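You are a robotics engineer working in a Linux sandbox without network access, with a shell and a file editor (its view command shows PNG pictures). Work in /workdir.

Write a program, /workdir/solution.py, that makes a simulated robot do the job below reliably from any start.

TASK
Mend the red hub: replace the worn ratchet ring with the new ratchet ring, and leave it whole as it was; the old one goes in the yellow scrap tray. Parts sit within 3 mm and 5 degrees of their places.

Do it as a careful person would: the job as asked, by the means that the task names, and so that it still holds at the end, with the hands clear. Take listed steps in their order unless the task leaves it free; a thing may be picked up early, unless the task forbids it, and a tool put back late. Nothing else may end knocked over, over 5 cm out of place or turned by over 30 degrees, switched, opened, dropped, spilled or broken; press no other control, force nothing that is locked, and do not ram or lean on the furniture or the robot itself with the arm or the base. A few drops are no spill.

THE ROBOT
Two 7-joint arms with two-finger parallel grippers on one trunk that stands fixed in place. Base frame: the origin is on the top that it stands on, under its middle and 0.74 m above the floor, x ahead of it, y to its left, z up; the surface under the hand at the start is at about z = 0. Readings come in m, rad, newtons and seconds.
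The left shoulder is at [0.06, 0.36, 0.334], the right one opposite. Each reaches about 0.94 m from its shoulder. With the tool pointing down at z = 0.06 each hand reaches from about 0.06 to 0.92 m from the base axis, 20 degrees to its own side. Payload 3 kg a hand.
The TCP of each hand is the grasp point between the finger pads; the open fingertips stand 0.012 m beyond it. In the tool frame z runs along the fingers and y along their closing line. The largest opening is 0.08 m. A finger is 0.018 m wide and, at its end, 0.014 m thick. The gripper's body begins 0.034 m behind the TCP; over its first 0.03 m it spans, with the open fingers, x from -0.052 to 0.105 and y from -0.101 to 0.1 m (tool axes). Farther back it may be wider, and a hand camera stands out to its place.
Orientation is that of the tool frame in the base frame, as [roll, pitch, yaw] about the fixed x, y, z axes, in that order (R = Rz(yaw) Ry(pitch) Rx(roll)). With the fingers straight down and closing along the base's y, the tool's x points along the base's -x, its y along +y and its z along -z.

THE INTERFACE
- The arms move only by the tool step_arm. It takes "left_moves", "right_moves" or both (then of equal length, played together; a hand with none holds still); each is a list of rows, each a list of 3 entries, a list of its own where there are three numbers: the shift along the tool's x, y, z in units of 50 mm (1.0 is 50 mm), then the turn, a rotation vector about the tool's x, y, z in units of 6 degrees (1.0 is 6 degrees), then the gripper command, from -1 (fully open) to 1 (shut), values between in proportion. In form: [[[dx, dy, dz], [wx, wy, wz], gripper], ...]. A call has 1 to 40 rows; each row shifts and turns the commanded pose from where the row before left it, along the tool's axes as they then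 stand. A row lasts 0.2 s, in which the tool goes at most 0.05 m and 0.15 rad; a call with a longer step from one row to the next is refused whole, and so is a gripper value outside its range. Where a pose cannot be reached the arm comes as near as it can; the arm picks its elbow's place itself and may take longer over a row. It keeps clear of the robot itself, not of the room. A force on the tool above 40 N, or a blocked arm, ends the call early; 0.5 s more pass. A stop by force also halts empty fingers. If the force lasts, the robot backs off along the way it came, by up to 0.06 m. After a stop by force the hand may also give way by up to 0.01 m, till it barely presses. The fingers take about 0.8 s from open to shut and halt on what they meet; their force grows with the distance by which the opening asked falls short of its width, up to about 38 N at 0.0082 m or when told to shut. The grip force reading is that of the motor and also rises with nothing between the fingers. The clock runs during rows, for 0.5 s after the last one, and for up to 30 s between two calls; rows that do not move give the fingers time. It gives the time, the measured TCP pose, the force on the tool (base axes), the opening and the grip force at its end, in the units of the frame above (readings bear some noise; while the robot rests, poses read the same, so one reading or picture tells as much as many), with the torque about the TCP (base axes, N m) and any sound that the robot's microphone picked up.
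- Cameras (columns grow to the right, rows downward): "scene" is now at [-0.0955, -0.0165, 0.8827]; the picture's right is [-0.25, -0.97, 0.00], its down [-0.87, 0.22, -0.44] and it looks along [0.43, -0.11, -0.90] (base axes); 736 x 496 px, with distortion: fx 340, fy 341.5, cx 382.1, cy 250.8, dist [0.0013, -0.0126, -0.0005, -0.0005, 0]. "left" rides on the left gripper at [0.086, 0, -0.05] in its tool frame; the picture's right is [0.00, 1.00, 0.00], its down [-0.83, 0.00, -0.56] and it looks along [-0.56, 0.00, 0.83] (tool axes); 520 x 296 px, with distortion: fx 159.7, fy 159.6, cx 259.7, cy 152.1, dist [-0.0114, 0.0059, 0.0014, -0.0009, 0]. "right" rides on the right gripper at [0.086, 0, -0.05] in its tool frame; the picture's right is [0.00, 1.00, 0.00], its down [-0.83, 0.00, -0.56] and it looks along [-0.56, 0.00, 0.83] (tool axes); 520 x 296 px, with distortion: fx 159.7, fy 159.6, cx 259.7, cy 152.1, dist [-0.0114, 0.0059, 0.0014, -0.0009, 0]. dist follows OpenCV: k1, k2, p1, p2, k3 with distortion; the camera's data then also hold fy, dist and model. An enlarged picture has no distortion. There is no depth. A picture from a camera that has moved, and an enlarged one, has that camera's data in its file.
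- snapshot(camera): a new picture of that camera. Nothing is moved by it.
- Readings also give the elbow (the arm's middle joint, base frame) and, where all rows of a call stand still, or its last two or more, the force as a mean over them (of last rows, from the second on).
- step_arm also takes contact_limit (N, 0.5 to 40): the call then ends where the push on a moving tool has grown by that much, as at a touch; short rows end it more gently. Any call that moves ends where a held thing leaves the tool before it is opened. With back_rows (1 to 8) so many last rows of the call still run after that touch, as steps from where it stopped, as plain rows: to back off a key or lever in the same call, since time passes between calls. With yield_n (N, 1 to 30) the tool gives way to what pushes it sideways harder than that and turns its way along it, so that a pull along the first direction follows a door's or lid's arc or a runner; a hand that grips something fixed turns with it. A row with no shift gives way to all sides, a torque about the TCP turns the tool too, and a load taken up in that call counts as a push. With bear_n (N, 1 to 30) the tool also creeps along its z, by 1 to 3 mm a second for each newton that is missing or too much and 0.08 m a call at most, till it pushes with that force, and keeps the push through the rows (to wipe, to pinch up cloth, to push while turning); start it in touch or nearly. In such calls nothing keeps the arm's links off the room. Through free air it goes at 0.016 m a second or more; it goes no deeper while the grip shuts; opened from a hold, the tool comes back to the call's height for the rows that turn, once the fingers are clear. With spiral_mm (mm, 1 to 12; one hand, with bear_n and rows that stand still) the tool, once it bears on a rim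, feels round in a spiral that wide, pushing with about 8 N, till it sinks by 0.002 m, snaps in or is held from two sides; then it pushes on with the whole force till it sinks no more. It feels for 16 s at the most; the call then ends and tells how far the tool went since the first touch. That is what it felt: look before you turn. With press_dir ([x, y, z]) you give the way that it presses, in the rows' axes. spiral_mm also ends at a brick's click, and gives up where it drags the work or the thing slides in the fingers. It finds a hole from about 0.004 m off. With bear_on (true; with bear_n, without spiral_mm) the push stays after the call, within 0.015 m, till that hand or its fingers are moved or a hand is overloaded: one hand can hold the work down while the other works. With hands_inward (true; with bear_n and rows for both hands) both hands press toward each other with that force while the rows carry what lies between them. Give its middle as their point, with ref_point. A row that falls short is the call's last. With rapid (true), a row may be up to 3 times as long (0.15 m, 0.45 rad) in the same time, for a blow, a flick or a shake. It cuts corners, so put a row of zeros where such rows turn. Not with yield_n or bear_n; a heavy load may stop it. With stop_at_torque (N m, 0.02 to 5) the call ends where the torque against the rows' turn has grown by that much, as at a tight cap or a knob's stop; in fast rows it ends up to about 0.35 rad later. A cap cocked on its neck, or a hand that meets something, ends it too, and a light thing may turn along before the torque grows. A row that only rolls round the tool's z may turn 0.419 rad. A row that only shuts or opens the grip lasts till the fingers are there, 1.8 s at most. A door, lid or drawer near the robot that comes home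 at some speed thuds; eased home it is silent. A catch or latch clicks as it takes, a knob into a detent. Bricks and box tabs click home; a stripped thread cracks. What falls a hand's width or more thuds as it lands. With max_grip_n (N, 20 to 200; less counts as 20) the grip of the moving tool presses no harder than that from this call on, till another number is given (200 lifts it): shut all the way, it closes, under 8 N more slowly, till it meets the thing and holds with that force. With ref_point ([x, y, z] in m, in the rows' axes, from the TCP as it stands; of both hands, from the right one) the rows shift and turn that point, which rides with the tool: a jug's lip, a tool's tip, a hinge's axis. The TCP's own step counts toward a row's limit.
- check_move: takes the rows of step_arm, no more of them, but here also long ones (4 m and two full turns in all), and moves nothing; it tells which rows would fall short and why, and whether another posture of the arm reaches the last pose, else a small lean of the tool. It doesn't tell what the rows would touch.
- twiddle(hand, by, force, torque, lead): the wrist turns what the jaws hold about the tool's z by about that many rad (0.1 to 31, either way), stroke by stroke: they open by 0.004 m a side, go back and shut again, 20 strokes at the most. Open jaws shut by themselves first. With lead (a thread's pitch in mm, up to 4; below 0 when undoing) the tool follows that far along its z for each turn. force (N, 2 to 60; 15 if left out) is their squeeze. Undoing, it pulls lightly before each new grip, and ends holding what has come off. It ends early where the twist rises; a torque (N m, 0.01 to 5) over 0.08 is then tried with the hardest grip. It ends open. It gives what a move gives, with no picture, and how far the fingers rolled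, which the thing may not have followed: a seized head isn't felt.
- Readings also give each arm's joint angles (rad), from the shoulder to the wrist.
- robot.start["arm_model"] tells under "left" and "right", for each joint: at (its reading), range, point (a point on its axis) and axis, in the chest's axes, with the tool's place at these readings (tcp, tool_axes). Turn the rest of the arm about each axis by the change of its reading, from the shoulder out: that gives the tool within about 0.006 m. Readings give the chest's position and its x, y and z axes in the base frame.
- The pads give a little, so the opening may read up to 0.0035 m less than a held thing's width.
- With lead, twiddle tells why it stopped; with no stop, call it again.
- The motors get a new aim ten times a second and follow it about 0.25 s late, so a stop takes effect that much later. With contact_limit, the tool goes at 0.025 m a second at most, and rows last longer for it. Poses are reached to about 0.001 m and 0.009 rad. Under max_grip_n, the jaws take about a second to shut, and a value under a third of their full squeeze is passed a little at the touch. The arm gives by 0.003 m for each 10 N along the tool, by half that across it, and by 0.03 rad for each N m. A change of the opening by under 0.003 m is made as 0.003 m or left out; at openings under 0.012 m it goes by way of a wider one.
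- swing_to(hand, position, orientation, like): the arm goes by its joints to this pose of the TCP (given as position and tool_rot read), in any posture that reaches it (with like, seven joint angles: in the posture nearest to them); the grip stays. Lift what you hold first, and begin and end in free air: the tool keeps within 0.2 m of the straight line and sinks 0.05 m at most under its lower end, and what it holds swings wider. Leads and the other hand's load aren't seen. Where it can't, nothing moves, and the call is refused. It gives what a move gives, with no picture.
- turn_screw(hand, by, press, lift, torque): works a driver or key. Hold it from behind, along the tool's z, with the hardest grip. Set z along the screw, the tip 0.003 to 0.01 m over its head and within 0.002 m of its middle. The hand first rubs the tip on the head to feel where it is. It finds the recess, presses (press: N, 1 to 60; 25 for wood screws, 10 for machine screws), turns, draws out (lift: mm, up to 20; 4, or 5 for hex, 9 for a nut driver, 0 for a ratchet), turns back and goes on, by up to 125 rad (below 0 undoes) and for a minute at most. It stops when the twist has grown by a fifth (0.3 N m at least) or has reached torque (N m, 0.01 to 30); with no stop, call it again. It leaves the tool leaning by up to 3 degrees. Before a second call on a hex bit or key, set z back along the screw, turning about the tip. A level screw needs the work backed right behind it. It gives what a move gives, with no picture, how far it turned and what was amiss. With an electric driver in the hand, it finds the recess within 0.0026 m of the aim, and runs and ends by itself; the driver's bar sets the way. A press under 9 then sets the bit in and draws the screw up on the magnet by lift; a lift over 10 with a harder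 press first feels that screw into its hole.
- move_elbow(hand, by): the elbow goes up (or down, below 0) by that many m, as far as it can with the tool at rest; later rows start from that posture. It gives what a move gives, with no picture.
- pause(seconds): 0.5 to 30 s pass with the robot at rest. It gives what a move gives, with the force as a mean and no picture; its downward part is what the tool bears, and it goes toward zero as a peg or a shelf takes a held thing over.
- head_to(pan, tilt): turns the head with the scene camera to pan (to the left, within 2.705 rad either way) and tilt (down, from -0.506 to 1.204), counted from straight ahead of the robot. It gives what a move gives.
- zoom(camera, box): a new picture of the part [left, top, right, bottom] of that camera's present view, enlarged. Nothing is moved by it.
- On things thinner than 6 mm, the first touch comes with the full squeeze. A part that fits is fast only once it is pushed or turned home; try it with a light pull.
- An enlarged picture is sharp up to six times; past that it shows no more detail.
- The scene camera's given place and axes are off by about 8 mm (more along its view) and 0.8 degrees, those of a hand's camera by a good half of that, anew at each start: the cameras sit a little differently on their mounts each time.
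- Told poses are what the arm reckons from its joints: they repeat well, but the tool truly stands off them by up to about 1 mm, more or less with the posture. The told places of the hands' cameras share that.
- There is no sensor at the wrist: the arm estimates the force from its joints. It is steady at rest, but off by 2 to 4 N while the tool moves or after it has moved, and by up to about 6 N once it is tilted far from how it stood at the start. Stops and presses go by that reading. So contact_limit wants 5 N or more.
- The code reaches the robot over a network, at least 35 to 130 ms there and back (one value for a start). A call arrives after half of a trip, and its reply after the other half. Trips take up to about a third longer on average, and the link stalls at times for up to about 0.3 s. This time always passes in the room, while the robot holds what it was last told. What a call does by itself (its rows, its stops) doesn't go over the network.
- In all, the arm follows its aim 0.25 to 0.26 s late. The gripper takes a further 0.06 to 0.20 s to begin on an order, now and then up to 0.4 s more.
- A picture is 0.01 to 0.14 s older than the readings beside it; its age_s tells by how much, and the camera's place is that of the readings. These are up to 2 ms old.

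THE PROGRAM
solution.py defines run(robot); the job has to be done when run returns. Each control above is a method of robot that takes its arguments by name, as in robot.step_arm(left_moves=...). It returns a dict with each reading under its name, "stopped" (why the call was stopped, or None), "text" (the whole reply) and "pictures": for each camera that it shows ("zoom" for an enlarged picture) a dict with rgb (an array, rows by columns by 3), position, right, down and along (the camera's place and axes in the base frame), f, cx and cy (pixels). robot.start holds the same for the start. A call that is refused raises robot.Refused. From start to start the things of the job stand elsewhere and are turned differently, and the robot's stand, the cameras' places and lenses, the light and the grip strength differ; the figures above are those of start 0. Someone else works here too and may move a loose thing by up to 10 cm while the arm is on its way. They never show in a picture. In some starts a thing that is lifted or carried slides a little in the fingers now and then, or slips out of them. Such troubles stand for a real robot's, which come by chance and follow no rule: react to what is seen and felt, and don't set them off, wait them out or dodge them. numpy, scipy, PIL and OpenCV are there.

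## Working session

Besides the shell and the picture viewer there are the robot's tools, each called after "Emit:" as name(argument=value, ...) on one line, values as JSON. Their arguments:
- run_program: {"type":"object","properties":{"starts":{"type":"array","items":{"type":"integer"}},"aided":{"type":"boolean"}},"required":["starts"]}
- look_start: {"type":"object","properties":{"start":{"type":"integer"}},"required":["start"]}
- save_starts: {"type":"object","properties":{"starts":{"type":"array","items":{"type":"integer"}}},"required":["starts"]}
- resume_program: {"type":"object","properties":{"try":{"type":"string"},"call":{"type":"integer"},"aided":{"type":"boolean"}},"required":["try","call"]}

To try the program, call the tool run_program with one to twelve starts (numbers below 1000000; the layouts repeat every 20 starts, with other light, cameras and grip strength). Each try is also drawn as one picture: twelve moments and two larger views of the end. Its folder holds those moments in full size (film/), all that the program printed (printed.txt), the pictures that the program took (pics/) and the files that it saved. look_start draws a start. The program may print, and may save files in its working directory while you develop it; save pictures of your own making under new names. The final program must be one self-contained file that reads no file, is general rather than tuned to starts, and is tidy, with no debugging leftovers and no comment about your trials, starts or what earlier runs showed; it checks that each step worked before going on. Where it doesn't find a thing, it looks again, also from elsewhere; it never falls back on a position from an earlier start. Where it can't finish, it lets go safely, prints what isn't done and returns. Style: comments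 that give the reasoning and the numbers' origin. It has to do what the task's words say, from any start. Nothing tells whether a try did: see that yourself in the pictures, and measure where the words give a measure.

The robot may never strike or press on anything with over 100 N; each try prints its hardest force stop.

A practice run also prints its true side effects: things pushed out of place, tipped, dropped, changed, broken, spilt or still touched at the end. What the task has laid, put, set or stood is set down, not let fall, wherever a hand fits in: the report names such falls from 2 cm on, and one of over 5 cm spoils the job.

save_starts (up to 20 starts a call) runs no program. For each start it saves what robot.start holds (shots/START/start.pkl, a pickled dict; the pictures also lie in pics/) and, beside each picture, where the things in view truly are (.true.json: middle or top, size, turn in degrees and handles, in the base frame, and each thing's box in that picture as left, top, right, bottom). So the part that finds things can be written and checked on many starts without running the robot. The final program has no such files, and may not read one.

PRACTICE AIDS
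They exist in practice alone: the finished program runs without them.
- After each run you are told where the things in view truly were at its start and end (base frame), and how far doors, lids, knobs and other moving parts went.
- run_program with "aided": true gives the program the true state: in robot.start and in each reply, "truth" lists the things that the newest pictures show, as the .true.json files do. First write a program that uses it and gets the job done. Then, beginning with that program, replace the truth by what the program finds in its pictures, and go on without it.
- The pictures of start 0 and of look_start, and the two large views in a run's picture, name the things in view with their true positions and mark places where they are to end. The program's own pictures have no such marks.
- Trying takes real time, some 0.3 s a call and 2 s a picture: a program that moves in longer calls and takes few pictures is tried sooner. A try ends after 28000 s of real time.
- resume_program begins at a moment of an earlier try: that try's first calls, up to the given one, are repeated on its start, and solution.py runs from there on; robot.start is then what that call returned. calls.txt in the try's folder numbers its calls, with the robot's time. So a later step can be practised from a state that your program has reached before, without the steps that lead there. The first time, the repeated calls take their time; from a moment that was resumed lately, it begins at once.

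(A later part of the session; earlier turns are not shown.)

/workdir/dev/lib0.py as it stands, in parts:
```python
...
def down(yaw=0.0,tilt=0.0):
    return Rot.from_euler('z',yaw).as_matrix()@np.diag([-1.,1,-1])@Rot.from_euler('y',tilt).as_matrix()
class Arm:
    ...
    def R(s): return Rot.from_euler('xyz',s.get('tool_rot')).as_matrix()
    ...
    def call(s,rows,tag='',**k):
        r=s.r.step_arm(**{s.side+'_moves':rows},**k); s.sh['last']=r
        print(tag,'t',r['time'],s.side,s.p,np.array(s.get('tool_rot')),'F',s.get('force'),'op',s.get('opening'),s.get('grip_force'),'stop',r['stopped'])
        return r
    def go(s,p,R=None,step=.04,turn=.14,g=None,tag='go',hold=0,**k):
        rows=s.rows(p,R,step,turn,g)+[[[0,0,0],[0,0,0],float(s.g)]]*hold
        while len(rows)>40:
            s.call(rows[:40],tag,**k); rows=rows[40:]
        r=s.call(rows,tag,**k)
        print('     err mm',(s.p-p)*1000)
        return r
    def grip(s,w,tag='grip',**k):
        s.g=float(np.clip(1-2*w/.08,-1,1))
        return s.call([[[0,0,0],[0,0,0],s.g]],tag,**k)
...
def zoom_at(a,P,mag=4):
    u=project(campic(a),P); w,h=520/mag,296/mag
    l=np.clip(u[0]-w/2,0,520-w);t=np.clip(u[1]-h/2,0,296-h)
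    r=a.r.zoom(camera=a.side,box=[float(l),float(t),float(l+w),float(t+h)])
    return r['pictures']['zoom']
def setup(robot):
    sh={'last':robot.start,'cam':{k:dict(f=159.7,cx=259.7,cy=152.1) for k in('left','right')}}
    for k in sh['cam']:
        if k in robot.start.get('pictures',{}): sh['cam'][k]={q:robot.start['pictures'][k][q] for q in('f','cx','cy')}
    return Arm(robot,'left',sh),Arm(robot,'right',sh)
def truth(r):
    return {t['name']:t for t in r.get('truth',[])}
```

```bash
cd /workdir; head -n -1 runs/003_start0/printed.txt | cut -c1-220; ls runs/003_start0/pics | grep png | tr '\n' ' '; cat > dev/mont.py <<'E'
import sys,cv2,numpy as np,glob,os
# mont.py out cols width files...
out=sys.argv[1];cols=int(sys.argv[2]);W=int(sys.argv[3]);fs=sys.argv[4:]
ims=[]
for f in fs:
    i=cv2.imread(f);i=cv2.resize(i,(W,int(i.shape[0]*W/i.shape[1])),interpolation=cv2.INTER_AREA if i.shape[1]>W else cv2.INTER_CUBIC)
    p=f.split('/'); cv2.putText(i,(p[-3][:14]+' ' if len(p)>2 else '')+p[-1][:-4],(3,12),0,.4,(0,255,0),1);ims.append(i)
H=max(i.shape[0] for i in ims)
ims=[np.pad(i,((0,H-i.shape[0]),(0,0),(0,0))) for i in ims]
while len(ims)%cols: ims.append(np.zeros_like(ims[0]))
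cv2.imwrite(out,np.vstack([np.hstack(ims[k:k+cols]) for k in range(0,len(ims),cols)]))
E
python3 dev/mont.py m.png 2 736 runs/003_start0/pics/*zoom.png; cat runs/003_start0/calls.txt | cut -c1-150 | head -5
```

```text
go t 2.9 left [0.3503 0.2995 0.4191] [-3.142  0.     3.142] F [-0.9, 0.2, 0.6] op 0.0801 0.0 stop None
     err mm [ 0.3 -0.5 -0.9]
time: 2.9
left_position: [0.3503, 0.2995, 0.4191]
left_tool_rot: [-3.142, 0.0, 3.142]
left_force: [-0.9, 0.2, 0.6]
left_torque: [0.03, -0.24, -0.03]
left_opening: 0.0801
left_grip_force: 0.0
left_joint angles: [0.48, -0.873, -0.199, 2.576, -0.154, 1.431, 0.372]
left_elbow: [-0.1009, 0.4618, 0.599]
right_position: [0.4103, -0.5285, 0.3649]
right_tool_rot: [3.136, 0.0, 3.133]
right_force: [0.1, 0.2, -0.2]
right_torque: [0.01, -0.09, 0.14]
right_opening: 0.0801
right_grip_force: 0.1
right_joint angles: [-0.4, -0.515, -0.045, 2.496, -0.019, 1.162, -0.424]
right_elbow: [-0.0189, -0.3308, 0.6501]
left joints allow a turn about the tool's z of: [4.887, -2.967]
chest position: [-0.0001, -0.0001, 0.334]
chest axes: [[1.0, 0.0002, 0.0], [-0.0002, 1.0, 0.0], [0.0, 0.0, 1.0]]
head pan, tilt: [-0.25, 1.117] dict_keys([])
go t 5.6 right [ 0.3095 -0.1653  0.2995] [3.14 0.   3.14] F [-0.3, -1.2, 1.3] op 0.0801 0.2 stop None
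     err mm [-0.5 -0.3 -0.5]
go t 6.8 right [ 0.3098 -0.165   0.2104] [-3.14  -0.002 -3.138] F [-0.7, 1.7, 0.9] op 0.0801 0.0 stop None
     err mm [-0.2  0.   0.4]
go t 8.1 right [ 0.3107 -0.1651  0.1686] [-3.14  -0.003 -3.14 ] F [-1.0, 0.4, 0.3] op 0.0801 0.0 stop None
     err mm [ 0.7 -0.1  0.6]
grip t 9.5 right [ 0.3105 -0.1652  0.1683] [-3.136  0.003 -3.14 ] F [-1.6, 1.3, 0.1] op 0.0335 38.5 stop None
time: 9.5
left_position: [0.3508, 0.2993, 0.419]
left_tool_rot: [-3.142, 0.0, 3.142]
left_force: [-0.8, 0.1, 0.5]
left_mean force: [-0.86, 0.21, 0.53]
left_torque: [-0.12, -0.18, 0.0]
left_opening: 0.0801
left_grip_force: 0.1
left_joint angles: [0.48, -0.871, -0.199, 2.574, -0.154, 1.429, 0.372]
left_elbow: [-0.1009, 0.4618, 0.599]
right_position: [0.3105, -0.1652, 0.1683]
right_tool_rot: [-3.136, 0.003, -3.14]
right_force: [-1.6, 1.3, 0.1]
right_mean force: [-1.51, 0.97, 0.09]
right_torque: [0.04, -0.05, 0.05]
right_opening: 0.0335
right_grip_force: 38.5
right_joint angles: [0.035, -0.492, 0.775, 2.946, 0.574, 0.644, 0.267]
right_elbow: [-0.0401, -0.3059, 0.6399]
right joints allow a turn about the tool's z of: [2.094, -5.061]
chest position: [-0.0001, -0.0001, 0.334]
chest axes: [[1.0, 0.0, 0.0], [0.0, 1.0, 0.0], [0.0, 0.0, 1.0]]
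head pan, tilt: [-0.25, 1.117]
time: 11.1
left_position: [0.3508, 0.2993, 0.419]
left_tool_rot: [-3.142, 0.0, 3.142]
left_force: [-0.8, 0.3, 0.6]
left_mean force: [-0.87, 0.23, 0.55]
left_torque: [-0.15, -0.19, 0.02]
left_opening: 0.0801
left_grip_force: 0.0
left_joint angles: [0.48, -0.871, -0.199, 2.574, -0.154, 1.429, 0.372]
left_elbow: [-0.1009, 0.4618, 0.599]
right_position: [0.3105, -0.1652, 0.1683]
right_tool_rot: [-3.136, 0.003, -3.14]
right_force: [-1.6, 1.1, 0.0]
right_mean force: [-1.67, 1.12, 0.04]
right_torque: [0.05, -0.05, 0.06]
right_opening: 0.0335
right_grip_force: 37.8
right_joint angles: [0.035, -0.492, 0.775, 2.946, 0.574, 0.644, 0.267]
right_elbow: [-0.0401, -0.3059, 0.6399]
chest position: [-0.0001, -0.0001, 0.334]
chest axes: [[1.0, 0.0, 0.0], [0.0, 1.0, 0.0], [0.0, 0.0, 1.0]]
head pan, tilt: [-0.25, 1.117]
go t 12.8 right [ 0.3105 -0.1653  0.1689] [ 3.136 -0.002 -3.14 ] F [-1.4, 1.8, -6.6] op 0.0335 38.2 stop None
     err mm [ 0.  -0.1 -2.4]
go t 14.3 right [ 0.3107 -0.165   0.1747] [-3.14  -0.002  3.135] F [-1.7, 1.8, -0.1] op 0.0335 37.5 stop None
     err mm [0.2 0.3 2.8]
go t 15.9 right [ 0.3106 -0.165   0.1771] [-3.14  -0.002 -3.14 ] F [-1.4, 0.6, -0.6] op 0.0335 38.1 stop None
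     err mm [-0.1  0.  -0.6]
go t 17.4 right [ 0.3104 -0.1648  0.1803] [ 3.14   0.003 -3.14 ] F [-1.0, 0.2, -0.4] op 0.0335 38.3 stop None
     err mm [-0.2  0.2  0.2]
go t 18.9 right [ 0.3105 -0.165   0.1824] [ 3.14   0.003 -3.14 ] F [0.0, 0.0, -0.7] op 0.0335 38.5 stop None
     err mm [ 0.1 -0.2 -0.9]
go t 20.5 right [ 0.3103 -0.1652  0.1856] [ 3.138  0.003 -3.14 ] F [0.3, 0.0, -0.1] op 0.0335 38.5 stop None
     err mm [-0.2 -0.2  0.2]
go t 22.0 right [ 0.3105 -0.1648  0.1891] [-3.138 -0.007  3.134] F [-0.4, -0.4, -0.9] op 0.0335 37.8 stop None
     err mm [0.2 0.4 0.5]
go t 23.6 right [ 0.3104 -0.1648  0.1922] [-3.136  0.002 -3.14 ] F [0.1, -0.7, -0.1] op 0.0335 38.6 stop None
     err mm [-0.1  0.   0.1]
time: 23.6
left_position: [0.3506, 0.2993, 0.419]
left_tool_rot: [-3.142, 0.0, 3.142]
left_force: [-0.9, 0.3, 0.7]
left_mean force: [-0.82, 0.3, 0.55]
left_torque: [-0.14, -0.19, 0.01]
left_opening: 0.0801
left_grip_force: 0.0
left_joint angles: [0.48, -0.871, -0.199, 2.574, -0.154, 1.429, 0.372]
left_elbow: [-0.1009, 0.4618, 0.599]
right_position: [0.3104, -0.1648, 0.1922]
right_tool_rot: [-3.136, 0.002, -3.14]
right_force: [0.1, -0.7, -0.1]
right_mean force: [-0.02, -0.63, -0.09]
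right_torque: [0.28, -0.08, -0.09]
right_opening: 0.0335
right_grip_force: 38.6
right_joint angles: [0.058, -0.583, 0.731, 2.929, 0.559, 0.754, 0.271]
right_elbow: [-0.066, -0.312, 0.632]
right joints allow a turn about the tool's z of: [2.094, -5.061]
chest position: [-0.0001, -0.0001, 0.334]
chest axes: [[1.0, 0.0, 0.0], [0.0, 1.0, 0.0], [0.0, 0.0, 1.0]]
head pan, tilt: [-0.25, 1.117]
go t 25.3 right [ 0.31   -0.165   0.2199] [ 3.138  0.003 -3.14 ] F [-1.0, 0.7, -0.5] op 0.0335 38.4 stop None
     err mm [ 0.   0.  -0.1]
000_left.png 000_right.png 000_scene.png 004_zoom.png 006_right.png 007_zoom.png 008_zoom.png 010_zoom.png 014_zoom.png 026_zoom.png 027_scene.png 1 2.9 s step_arm
2 5.6 s step_arm
3 5.6 s zoom
4 6.8 s step_arm
5 6.8 s snapshot
```

View /workdir/m.png

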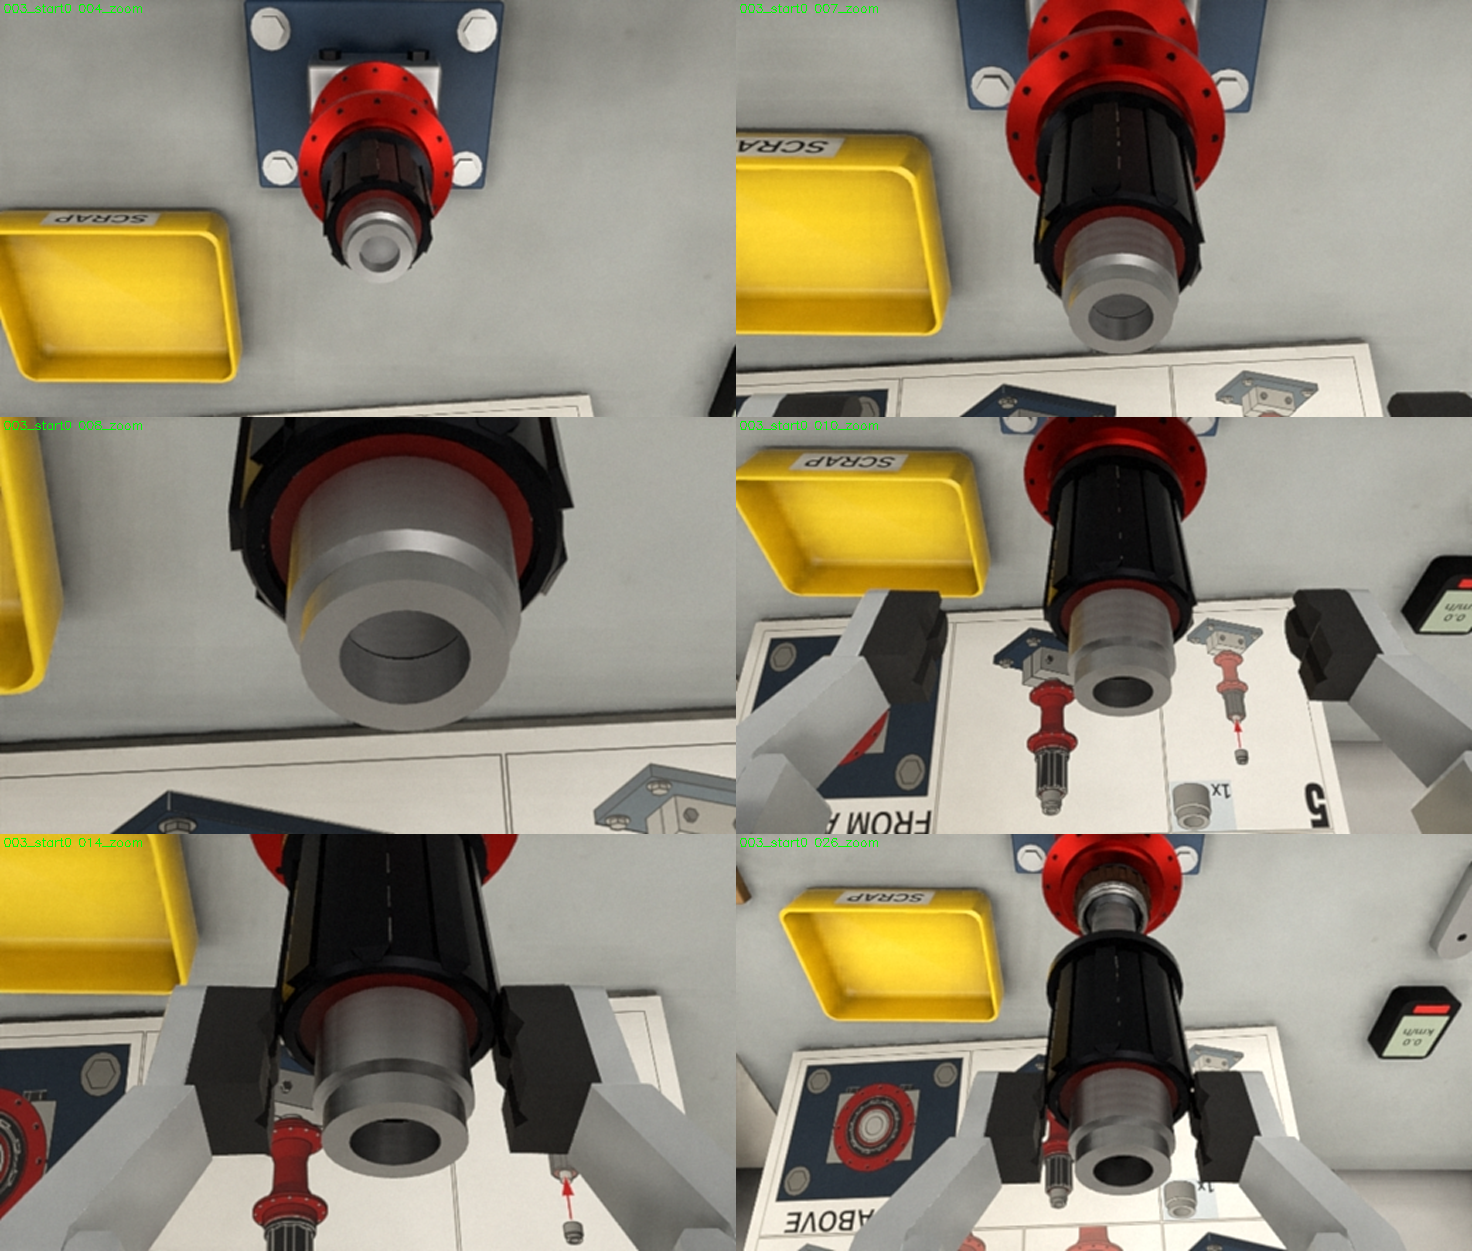

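```bash
cd /workdir; cat > dev/e2.py <<'E'
def tr(robot,names=('axle end cap','black freehub body','ratchet spring','worn ratchet ring','new ratchet ring'),cam='right'):
    T=truth(robot.snapshot(camera=cam))
    for n in names:
        if n in T: print('   T',n,T[n]['centre'],T[n]['yaw'],T[n]['tilt'],T[n]['foot_top_z'])
def run(robot):
    L,Rr=setup(robot)
    T=truth(robot.start); hub=np.array(T['axle end cap']['centre']); x,y=hub[:2]
    L.go([.35,.3,.42])
    a=Rr
    a.go([x,y,.25],down(0))
    zoom_at(a,a.p+a.R@[0,.042,0],6)
    a.grip(.04)
    a.go([x,y,.174],down(0),step=.02)
    a.grip(0)
    zoom_at(a,a.p,4)
    for i in range(3):
        a.call([[[0,0,-.06],[0,0,0],1]]+[[[0,0,0],[0,0,0],1]]*2)
    a.go([x,y,.22],down(0),step=.02)
    zoom_at(a,a.p,4)
    zoom_at(a,[x,y,.16],5)
    a.go([x+.08,y+.1,.22],down(0))
    a.go([x+.08,y+.1,.03],down(0))
    a.go([x+.08,y+.1,.005],down(0),contact_limit=6)
    a.grip(.05)
    a.go([x+.08,y+.1,.05],down(0))
    zoom_at(a,[x+.08,y+.1,.01],5)
    a.go([x+.08,y+.1,.22],down(0))
    a.go([x,y,.22],down(0))
    a.go([x,y,.152],down(0),step=.02)
    a.grip(0)
    zoom_at(a,a.p,3)
    for i in range(3):
        a.call([[[0,0,-.06],[0,0,0],1]]+[[[0,0,0],[0,0,0],1]]*2)
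    a.go([x,y,.23],down(0),step=.02)
    zoom_at(a,a.p-[0,0,.01],3)
    a.go([x,y+.12,.23],down(0))
    a.go([x,y+.12,.045],down(0))
    a.go([x,y+.12,.02],down(0),contact_limit=6)
    a.grip(.06)
    a.go([x,y+.12,.08],down(0))
    zoom_at(a,[x,y+.12,.02],4)
    tr(robot)
    a.go([x,y+.12,.22],down(0))
    a.go([x,y,.2],down(0))
    zoom_at(a,[x,y,.14],3)
    zoom_at(a,[x,y,.13],6)
    zoom_at(a,[x,y,.165],6)
    a.go([x,y,.16],down(0),step=.02)
    zoom_at(a,[x,y,.14],3)
    zoom_at(a,[x,y,.13],6)
    a.go([x,y,.15],down(0),step=.01,contact_limit=6)
    a.go([x,y,.125],down(0),step=.003,contact_limit=6)
    zoom_at(a,[x,y,.14],2)
    a.go([x,y,.22],down(0),step=.02)
E
cat dev/lib0.py dev/e2.py > solution.py
```

```text
(no output)
```

Emit:
run_program(starts=[0], aided=true)

```text
start 0: the program ran to its end; ended at 46 s after 48 calls; force stops 3, the hardest at 124 N; side effects: none; picture: runs/004_start0/film.png
truly, at the start (base frame, m): new ratchet ring middle [0.217, -0.186, 0.005], turned -24.0 degrees; black freehub body middle [0.31, -0.165, 0.14], turned -90.0 degrees; axle end cap middle [0.31, -0.165, 0.168], turned -90.0 degrees; scrap top [0.42, -0.31, 0.004], turned -90.0 degrees; sprocket cluster middle [0.33, -0.556, 0.072], turned 90.0 degrees; twenty-one-tooth sprocket middle [0.332, -0.475, 0.054], turned 180.0 degrees; nineteen-tooth sprocket middle [0.332, -0.595, 0.05], turned 180.0 degrees; fifteen-tooth sprocket middle [0.33, -0.514, 0.042], turned -90.0 degrees; seventeen-tooth sprocket middle [0.331, -0.435, 0.046], turned 180.0 degrees; sprocket holder middle [0.33, -0.515, 0.019], turned -90.0 degrees; hub service leaflet middle [0.611, -0.221, 0.133], turned -85.0 degrees; cassette leaflet middle [0.634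, -0.705, 0.133], turned -90.0 degrees; yellow scrap tray middle [0.42, -0.31, 0.015], turned -90.0 degrees
truly, at the end (base frame, m): new ratchet ring middle [0.217, -0.186, 0.005], turned -24.0 degrees; ratchet spring middle [0.31, -0.165, 0.132], turned -90.0 degrees; black freehub body middle [0.359, -0.091, 0.019], turned -113.0 degrees; axle end cap middle [0.402, -0.055, 0.008], turned -63.0 degrees; worn ratchet ring middle [0.31, -0.165, 0.124], turned -90.0 degrees; scrap top [0.42, -0.31, 0.004], turned -90.0 degrees; yellow scrap tray middle [0.42, -0.31, 0.015], turned -90.0 degrees; seventeen-tooth sprocket middle [0.331, -0.435, 0.046], turned 180.0 degrees; hub service leaflet middle [0.611, -0.221, 0.133], turned -85.0 degrees; tall red riser middle [0.26, 0.09, 0.01], turned -90.0 degrees; short silver riser middle [0.38, 0.09, 0.005], turned -90.0 degrees; twenty-one-tooth sprocket middle [0.332, -0.475, 0.054], turned 180.0 degrees; bike computer middle [0.49, 0.09, 0.009], turned -90.0 degrees; fifteen-tooth sprocket middle [0.33, -0.514, 0.042], turned -90.0 degrees; bar extension middle [0.364, 0.265, 0.042], turned -90.0 degrees; white arm cup middle [0.265, 0.177, 0.01], turned -90.0 degrees
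e
 t 28.1 right [ 0.3097 -0.1651  0.1587] [-3.135 -0.007 -3.136] F [0.0, -0.6, 0.0] op 0.0343 37.3 stop None
 t 29.3 right [ 0.3096 -0.1652  0.1616] [-3.135 -0.007 -3.136] F [-0.7, 0.3, 0.4] op 0.0343 38.2 stop None
go t 30.6 right [ 0.3097 -0.1657  0.2299] [3.139 0.    3.14 ] F [-2.3, 1.5, 0.4] op 0.0348 37.8 stop None
     err mm [-0.3 -0.7 -0.1]
go t 32.0 right [ 0.31   -0.0437  0.2297] [ 3.14  -0.002  3.14 ] F [-0.4, -1.8, -1.0] op 0.0348 37.9 stop None
     err mm [ 0.   1.3 -0.3]
go t 34.0 right [ 0.312  -0.0447  0.0761] [-3.138  0.002  3.14 ] F [-0.7, 3.2, 0.2] op 0.0348 37.8 stop stopped in row 5 (right hand): the force on the tool passed its limit at 111 N (the readings are from after the stop); the commanded pose is now the measured one
     err mm [ 2.   0.3 31.1]
go t 35.0 right [ 0.3118 -0.0439  0.0734] [-3.121  0.007  3.14 ] F [-0.7, 3.9, 2.0] op 0.0348 38.0 stop stopped in row 1 (right hand): the force on the tool passed its limit at 124 N (the readings are from after the stop); the commanded pose is now the measured one
     err mm [ 1.8  1.1 53.4]
grip t 36.5 right [ 0.3117 -0.0437  0.0728] [-3.124  0.007 -3.14 ] F [-0.8, 1.7, 0.0] op 0.0598 0.1 stop None
go t 37.2 right [ 0.3102 -0.0449  0.0801] [ 3.14  -0.004  3.141] F [-2.0, -0.7, -1.2] op 0.0598 0.0 stop None
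     err mm [0.2 0.1 0.1]
   T axle end cap [0.402, -0.055, 0.008] -63.0 0 [0.0, 0.016]
   T black freehub body [0.359, -0.091, 0.019] -113.0 94 [-0.01, 0.048]
   T new ratchet ring [0.217, -0.186, 0.005] -24.0 0 [0.0, 0.009]
go t 38.9 right [ 0.3089 -0.0447  0.2202] [ 3.14  -0.002 -3.138] F [-0.8, 0.0, -0.2] op 0.0598 0.1 stop None
     err mm [-1.1  0.3  0.2]
go t 40.3 right [ 0.3099 -0.1657  0.1999] [3.138 0.005 3.138] F [-1.2, 0.3, 0.2] op 0.0598 0.0 stop None
     err mm [-0.1 -0.7 -0.1]
go t 41.4 right [ 0.3099 -0.1652  0.1609] [-3.133  0.    -3.14 ] F [0.2, 0.0, 0.4] op 0.0598 0.1 stop None
     err mm [-0.1 -0.2  0.9]
go t 42.5 right [ 0.3102 -0.1647  0.1495] [ 3.141  0.002 -3.14 ] F [0.1, -1.0, 2.0] op 0.0598 0.1 stop None
     err mm [ 0.2  0.3 -0.5]
go t 44.3 right [ 0.3102 -0.1645  0.1358] [ 3.141  0.003 -3.14 ] F [0.0, 0.3, 1.2] op 0.0598 0.0 stop stopped in row 7 (right hand): the force on the tool passed its limit at 40 N (the readings are from after the stop); the commanded pose is now the measured one
     err mm [ 0.2  0.5 10.8]
go t 45.9 right [ 0.31   -0.1651  0.2198] [ 3.141  0.003 -3.138] F [0.1, 0.1, 1.1] op 0.0598 0.0 stop None
     err mm [ 0.  -0.1 -0.2]
```

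```bash
cd /workdir; d=$(ls -d runs/* | tail -1); grep -v err $d/printed.txt | cut -c1-150; python3 dev/mont.py m.png 3 640 $d/pics/*zoom.png
```

```text
go t 2.9 left [0.3503 0.2995 0.4191] [-3.142  0.     3.142] F [-0.9, 0.2, 0.6] op 0.0801 0.0 stop None
go t 5.6 right [ 0.3094 -0.1657  0.25  ] [3.14 0.   3.14] F [-0.2, -1.0, 1.2] op 0.0801 0.2 stop None
grip t 6.8 right [ 0.3095 -0.1654  0.25  ] [3.14 0.   3.14] F [0.0, -0.9, 1.1] op 0.04 0.1 stop None
go t 8.1 right [ 0.3103 -0.1649  0.1742] [ 3.142 -0.004 -3.136] F [-2.2, 0.7, 0.1] op 0.04 0.0 stop None
grip t 9.3 right [ 0.3101 -0.1648  0.1742] [ 3.142 -0.004 -3.136] F [-1.8, 1.8, 0.0] op 0.0211 37.7 stop None
 t 10.5 right [ 0.3101 -0.1648  0.1742] [ 3.142 -0.004 -3.136] F [1.1, 3.0, -8.9] op 0.0211 37.8 stop None
 t 11.6 right [ 0.3101 -0.1653  0.1797] [ 3.142 -0.004 -3.136] F [-1.6, 0.2, -0.1] op 0.0211 38.3 stop None
 t 12.8 right [ 0.3102 -0.1651  0.1827] [ 3.142 -0.004 -3.136] F [-1.0, -0.5, 0.1] op 0.0211 37.7 stop None
go t 13.7 right [ 0.3097 -0.1652  0.2199] [-3.138  0.005  3.14 ] F [-1.2, 0.9, 1.6] op 0.0211 38.4 stop None
go t 15.2 right [ 0.3907 -0.0646  0.2206] [3.138 0.    3.138] F [-0.4, 0.1, 0.0] op 0.0211 37.6 stop None
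go t 16.7 right [ 0.3889 -0.0657  0.03  ] [ 3.142  0.004 -3.14 ] F [-0.5, -0.2, 1.2] op 0.0211 37.5 stop None
go t 18.2 right [ 0.3897 -0.0651  0.0133] [-3.141 -0.004 -3.14 ] F [1.1, 0.6, 0.8] op 0.0211 37.8 stop stopped in row 1 (right hand): the force on the
grip t 19.2 right [ 0.3897 -0.0651  0.0132] [-3.141 -0.004 -3.14 ] F [1.1, 0.6, 0.8] op 0.0502 0.1 stop None
go t 19.9 right [ 0.3907 -0.065   0.0505] [ 3.14  -0.002 -3.14 ] F [-0.1, 0.6, 1.6] op 0.0502 0.1 stop None
go t 21.7 right [ 0.3891 -0.0648  0.22  ] [-3.138  0.005  3.138] F [-0.4, 0.3, 0.7] op 0.0502 0.1 stop None
go t 23.0 right [ 0.3104 -0.1649  0.2194] [3.136 0.    3.138] F [0.8, 1.1, 0.8] op 0.0502 0.0 stop None
go t 24.4 right [ 0.3101 -0.1652  0.1528] [ 3.14  -0.003 -3.137] F [-2.5, 0.2, 0.9] op 0.0502 0.1 stop None
grip t 25.8 right [ 0.3099 -0.1651  0.1528] [-3.133 -0.007 -3.136] F [-2.3, -0.5, 1.6] op 0.0343 37.8 stop None
 t 27.0 right [ 0.3097 -0.1653  0.1558] [-3.135 -0.007 -3.136] F [-1.3, -0.2, 0.3] op 0.0343 37.9 stop None
 t 28.1 right [ 0.3097 -0.1651  0.1587] [-3.135 -0.007 -3.136] F [0.0, -0.6, 0.0] op 0.0343 37.3 stop None
 t 29.3 right [ 0.3096 -0.1652  0.1616] [-3.135 -0.007 -3.136] F [-0.7, 0.3, 0.4] op 0.0343 38.2 stop None
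go t 30.6 right [ 0.3097 -0.1657  0.2299] [3.139 0.    3.14 ] F [-2.3, 1.5, 0.4] op 0.0348 37.8 stop None
go t 32.0 right [ 0.31   -0.0437  0.2297] [ 3.14  -0.002  3.14 ] F [-0.4, -1.8, -1.0] op 0.0348 37.9 stop None
go t 34.0 right [ 0.312  -0.0447  0.0761] [-3.138  0.002  3.14 ] F [-0.7, 3.2, 0.2] op 0.0348 37.8 stop stopped in row 5 (right hand): the force on th
go t 35.0 right [ 0.3118 -0.0439  0.0734] [-3.121  0.007  3.14 ] F [-0.7, 3.9, 2.0] op 0.0348 38.0 stop stopped in row 1 (right hand): the force on th
grip t 36.5 right [ 0.3117 -0.0437  0.0728] [-3.124  0.007 -3.14 ] F [-0.8, 1.7, 0.0] op 0.0598 0.1 stop None
go t 37.2 right [ 0.3102 -0.0449  0.0801] [ 3.14  -0.004  3.141] F [-2.0, -0.7, -1.2] op 0.0598 0.0 stop None
   T axle end cap [0.402, -0.055, 0.008] -63.0 0 [0.0, 0.016]
   T black freehub body [0.359, -0.091, 0.019] -113.0 94 [-0.01, 0.048]
   T new ratchet ring [0.217, -0.186, 0.005] -24.0 0 [0.0, 0.009]
go t 38.9 right [ 0.3089 -0.0447  0.2202] [ 3.14  -0.002 -3.138] F [-0.8, 0.0, -0.2] op 0.0598 0.1 stop None
go t 40.3 right [ 0.3099 -0.1657  0.1999] [3.138 0.005 3.138] F [-1.2, 0.3, 0.2] op 0.0598 0.0 stop None
go t 41.4 right [ 0.3099 -0.1652  0.1609] [-3.133  0.    -3.14 ] F [0.2, 0.0, 0.4] op 0.0598 0.1 stop None
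go t 42.5 right [ 0.3102 -0.1647  0.1495] [ 3.141  0.002 -3.14 ] F [0.1, -1.0, 2.0] op 0.0598 0.1 stop None
go t 44.3 right [ 0.3102 -0.1645  0.1358] [ 3.141  0.003 -3.14 ] F [0.0, 0.3, 1.2] op 0.0598 0.0 stop stopped in row 7 (right hand): the force on the 
go t 45.9 right [ 0.31   -0.1651  0.2198] [ 3.141  0.003 -3.138] F [0.1, 0.1, 1.1] op 0.0598 0.0 stop None
```

View /workdir/m.png

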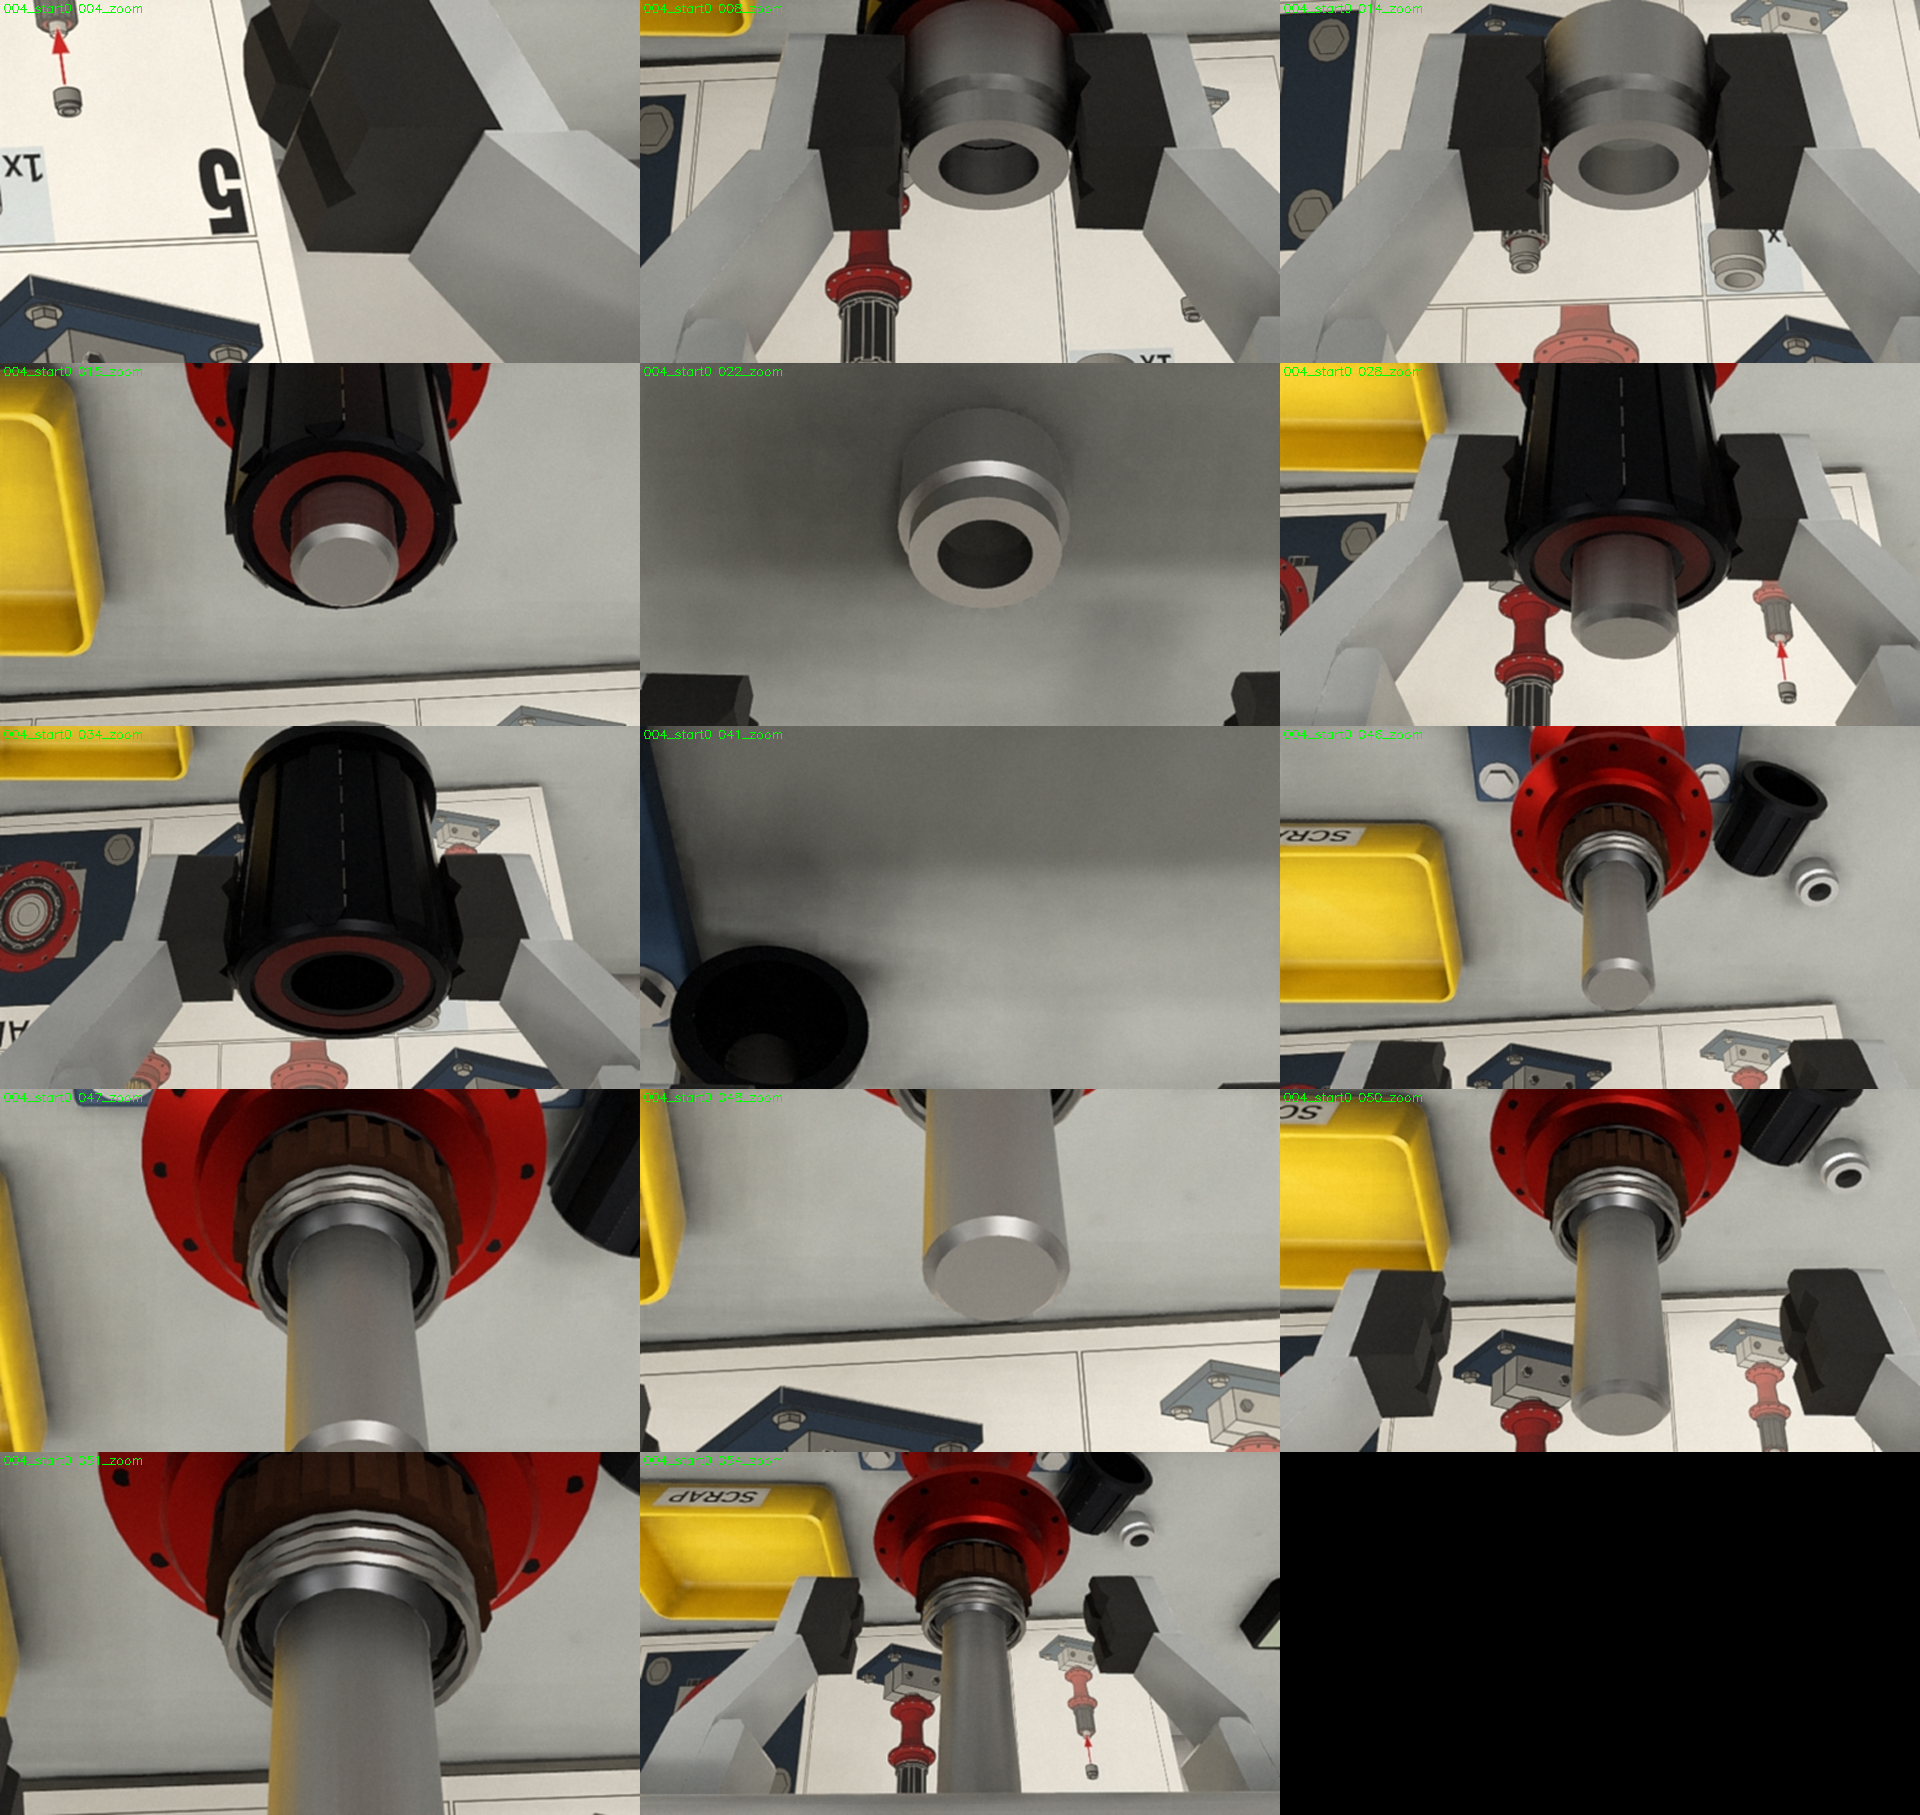

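```bash
cd /workdir; grep stopped runs/004_start0/printed.txt | cut -c100-400; cat > dev/lib0.py <<'E'
import numpy as np, cv2, pickle
from scipy.spatial.transform import Rotation as Rot
np.set_printoptions(precision=4,suppress=True,linewidth=160)
def down(yaw=0.0,tilt=0.0):
    return Rot.from_euler('z',yaw).as_matrix()@np.diag([-1.,1,-1])@Rot.from_euler('y',tilt).as_matrix()
class Arm:
    def __init__(s,robot,side,shared):
        s.r=robot;s.side=side;s.sh=shared;s.g=1-2*min(s.get('opening'),.08)/.08
        if s.get('grip_force')>10:s.g=1
        s.cp,s.cR=s.p,s.R
    def get(s,k): return s.sh['last'][s.side+'_'+k]
    @property
    def p(s): return np.array(s.get('position'))
    @property
    def R(s): return Rot.from_euler('xyz',s.get('tool_rot')).as_matrix()
    def rows(s,p,R=None,step=.04,turn=.14,g=None):
        p0,R0=s.cp,s.cR
        if R is None:R=R0
        if g is not None:s.g=g
        w=Rot.from_matrix(R0.T@R).as_rotvec(); d=np.array(p)-p0
        n=int(max(1,np.ceil(np.linalg.norm(d)/step),np.ceil(np.linalg.norm(w)/turn)))
        out=[]
        for i in range(n):
            Ri=R0@Rot.from_rotvec(w*i/n).as_matrix()
            out.append([(Ri.T@d/n/.05).tolist(),(w/n/np.radians(6)).tolist(),float(s.g)])
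        return out
    def call(s,rows,tag='',**k):
        r=s.r.step_arm(**{s.side+'_moves':rows},**k); s.sh['last']=r
        for d,w,g in rows:
            s.cp=s.cp+s.cR@np.array(d)*.05; s.cR=s.cR@Rot.from_rotvec(np.array(w)*np.radians(6)).as_matrix()
        e=(s.p-s.cp)*1000; er=Rot.from_matrix(s.R@s.cR.T).as_rotvec()*1000
        print(f"{tag} t{r['time']} {s.side[0]} {s.p} e{e.round(1)} r{er.round(0)} F{s.get('force')} op {s.get('opening')} {s.get('grip_force')}",r['stopped'] or '')
        extra=[l for l in r['text'].split('\n') if not l.startswith(('time','left','right','chest','head'))]
        if extra:print('    >>',extra)
        if r['stopped'] or 'bear_n' in k: s.cp,s.cR=s.p,s.R
        return r
    def still(s,n): return [[[0,0,0],[0,0,0],float(s.g)]]*n
    def go(s,p,R=None,step=.04,turn=.14,g=None,tag='go',hold=0,**k):
        rows=s.rows(p,R,step,turn,g)+s.still(hold)
        while len(rows)>40:
            s.call(rows[:40],tag,**k); rows=rows[40:]
        return s.call(rows,tag,**k)
    def grip(s,w,tag='grip',**k):
        s.g=float(np.clip(1-2*w/.08,-1,1))
        return s.call([[[0,0,0],[0,0,0],s.g]],tag,**k)
def project(pic,P):
    d=np.asarray(P)-pic['position']; z=d@pic['along']
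    return np.stack([pic['cx']+pic['f']*(d@pic['right'])/z,pic['cy']+pic.get('fy',pic['f'])*(d@pic['down'])/z],-1)
def campic(a):
    R=a.R; c=a.sh['cam'][a.side]
    return dict(c,position=a.p+R@[.086,0,-.05],right=R@[0,1,0],down=R@[-.827,0,-.5623],along=R@[-.5623,0,.827])
LOG=[]
def zoom_at(a,P,mag=4,tag=''):
    u=project(campic(a),P); w,h=520/mag,296/mag
    l=np.clip(u[0]-w/2,0,520-w);t=np.clip(u[1]-h/2,0,296-h)
    r=a.r.zoom(camera=a.side,box=[float(l),float(t),float(l+w),float(t+h)])
    LOG.append(dict(tag=tag,pic=r['pictures']['zoom'],side=a.side,p=a.p,R=a.R,opening=a.get('opening'),truth=truth(r),keys=list(r.keys())))
    return r['pictures']['zoom']
def setup(robot):
    sh={'last':robot.start,'cam':{k:dict(f=159.7,cx=259.7,cy=152.1) for k in('left','right')}}
    for k in sh['cam']:
        if k in robot.start.get('pictures',{}): sh['cam'][k]={q:robot.start['pictures'][k][q] for q in('f','cx','cy')}
    return Arm(robot,'left',sh),Arm(robot,'right',sh)
def truth(r):
    return {t['name']:t for t in r.get('truth',[])}
def tr(robot,names=('axle end cap','black freehub body','ratchet spring','worn ratchet ring','new ratchet ring'),cam='left'):
    T=truth(robot.snapshot(camera=cam))
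    for n in names:
        if n in T: print('   T',n,T[n]['centre'],T[n]['yaw'],T[n]['tilt'],T[n]['foot_top_z'])
    return T
E
cat > dev/e3.py <<'E'
def run(robot):
    try: job(robot)
    finally: pickle.dump(LOG,open('log.pkl','wb'))
def job(robot):
    L,Rr=setup(robot)
    T=truth(robot.start); hub=np.array(T['axle end cap']['centre']); x,y=hub[:2]
    ring=np.array(T['new ratchet ring']['centre']); tray=np.array(T['yellow scrap tray']['centre'])
    Rr.go([.3,-.62,.42])
    a=L; Y=down(0)
    for yaw,tilt,off in((0,0,[0,0,.22]),(-1.2,0,[0,0,.22]),(-2.2,0,[0,0,.25]),(.9,0,[0,0,.22]),(0,.5,[0.0,0,.26]),(0,-.4,[0,0,.21]),(0,0,[0.04,0,.30])):
        a.go(np.array([x,y,0])+off,down(yaw,tilt),hold=2)
        zoom_at(a,[x,y,.11],2.2,'cal')
    a.go([x,y,.22],Y,g=0)
    spots=[[x-.1,y+.2],[x-.11,y+.1],[x+.11,y+.12]]
    def off(z,spot,name,w):
        a.go([x,y,z+.02],Y,g=1-2*(w+.016)/.08); a.go([x,y,z],Y,step=.005)
        a.grip(0)
        for i in range(3): a.go(a.cp+[0,0,.003],hold=2,tag='pull')
        a.go([x,y,.235],Y,step=.02)
        zoom_at(a,a.p-[0,0,.01],3.5,'held '+name)
        a.go([*spot[:2],.235],Y)
    def put(z,spot,name,w):
        a.go([*spot[:2],z+.01],Y); a.go([*spot[:2],z-.002],Y,step=.002,contact_limit=5)
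        a.grip(w+.016)
        a.go([*spot[:2],z+.04],Y)
        zoom_at(a,[*spot[:2],.01],4,'table '+name)
        a.go([*spot[:2],.235],Y)
    off(.174,spots[0],'cap',.022);put(.014,spots[0],'cap',.022)
    a.go([x,y,.22],Y);zoom_at(a,[x,y,.15],3,'nocap')
    Y=down(-.8)
    off(.152,spots[1],'body',.036);put(.032,spots[1],'body',.036)
    Y=down(0)
    a.go([x,y,.2],Y);zoom_at(a,[x,y,.14],3,'nobody')
    off(.1425,spots[2],'spring',.026);put(.0135,spots[2],'spring',.026)
    a.go([x,y,.2],Y);zoom_at(a,[x,y,.14],3,'nospring')
    off(.1375,tray+[0,.02,0],'worn',.03);put(.0215,tray+[0,.02,0],'worn',.03)
    a.go([x,y,.2],Y);zoom_at(a,[x,y,.14],3,'bare');zoom_at(a,[x,y,.125],6,'bare')
    a.go([x+.03,y,.21],down(0,.5));zoom_at(a,[x,y,.125],4,'bare')
    a.go([x,y,.2],down(0,-.4));zoom_at(a,[x,y,.125],3,'bare')
    a.go([x,y,.235],Y)
    tr(robot)
E
cat dev/lib0.py dev/e3.py > solution.py
```

```text
top stopped in row 1 (right hand): the force on the tool changed by as much as was asked; the commanded pose now lies on the row's line, as far along as the tool got
stop stopped in row 5 (right hand): the force on the tool passed its limit at 111 N (the readings are from after the stop); the commanded pose is now the measured one
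stop stopped in row 1 (right hand): the force on the tool passed its limit at 124 N (the readings are from after the stop); the commanded pose is now the measured one
op stopped in row 7 (right hand): the force on the tool passed its limit at 40 N (the readings are from after the stop); the commanded pose is now the measured one
```

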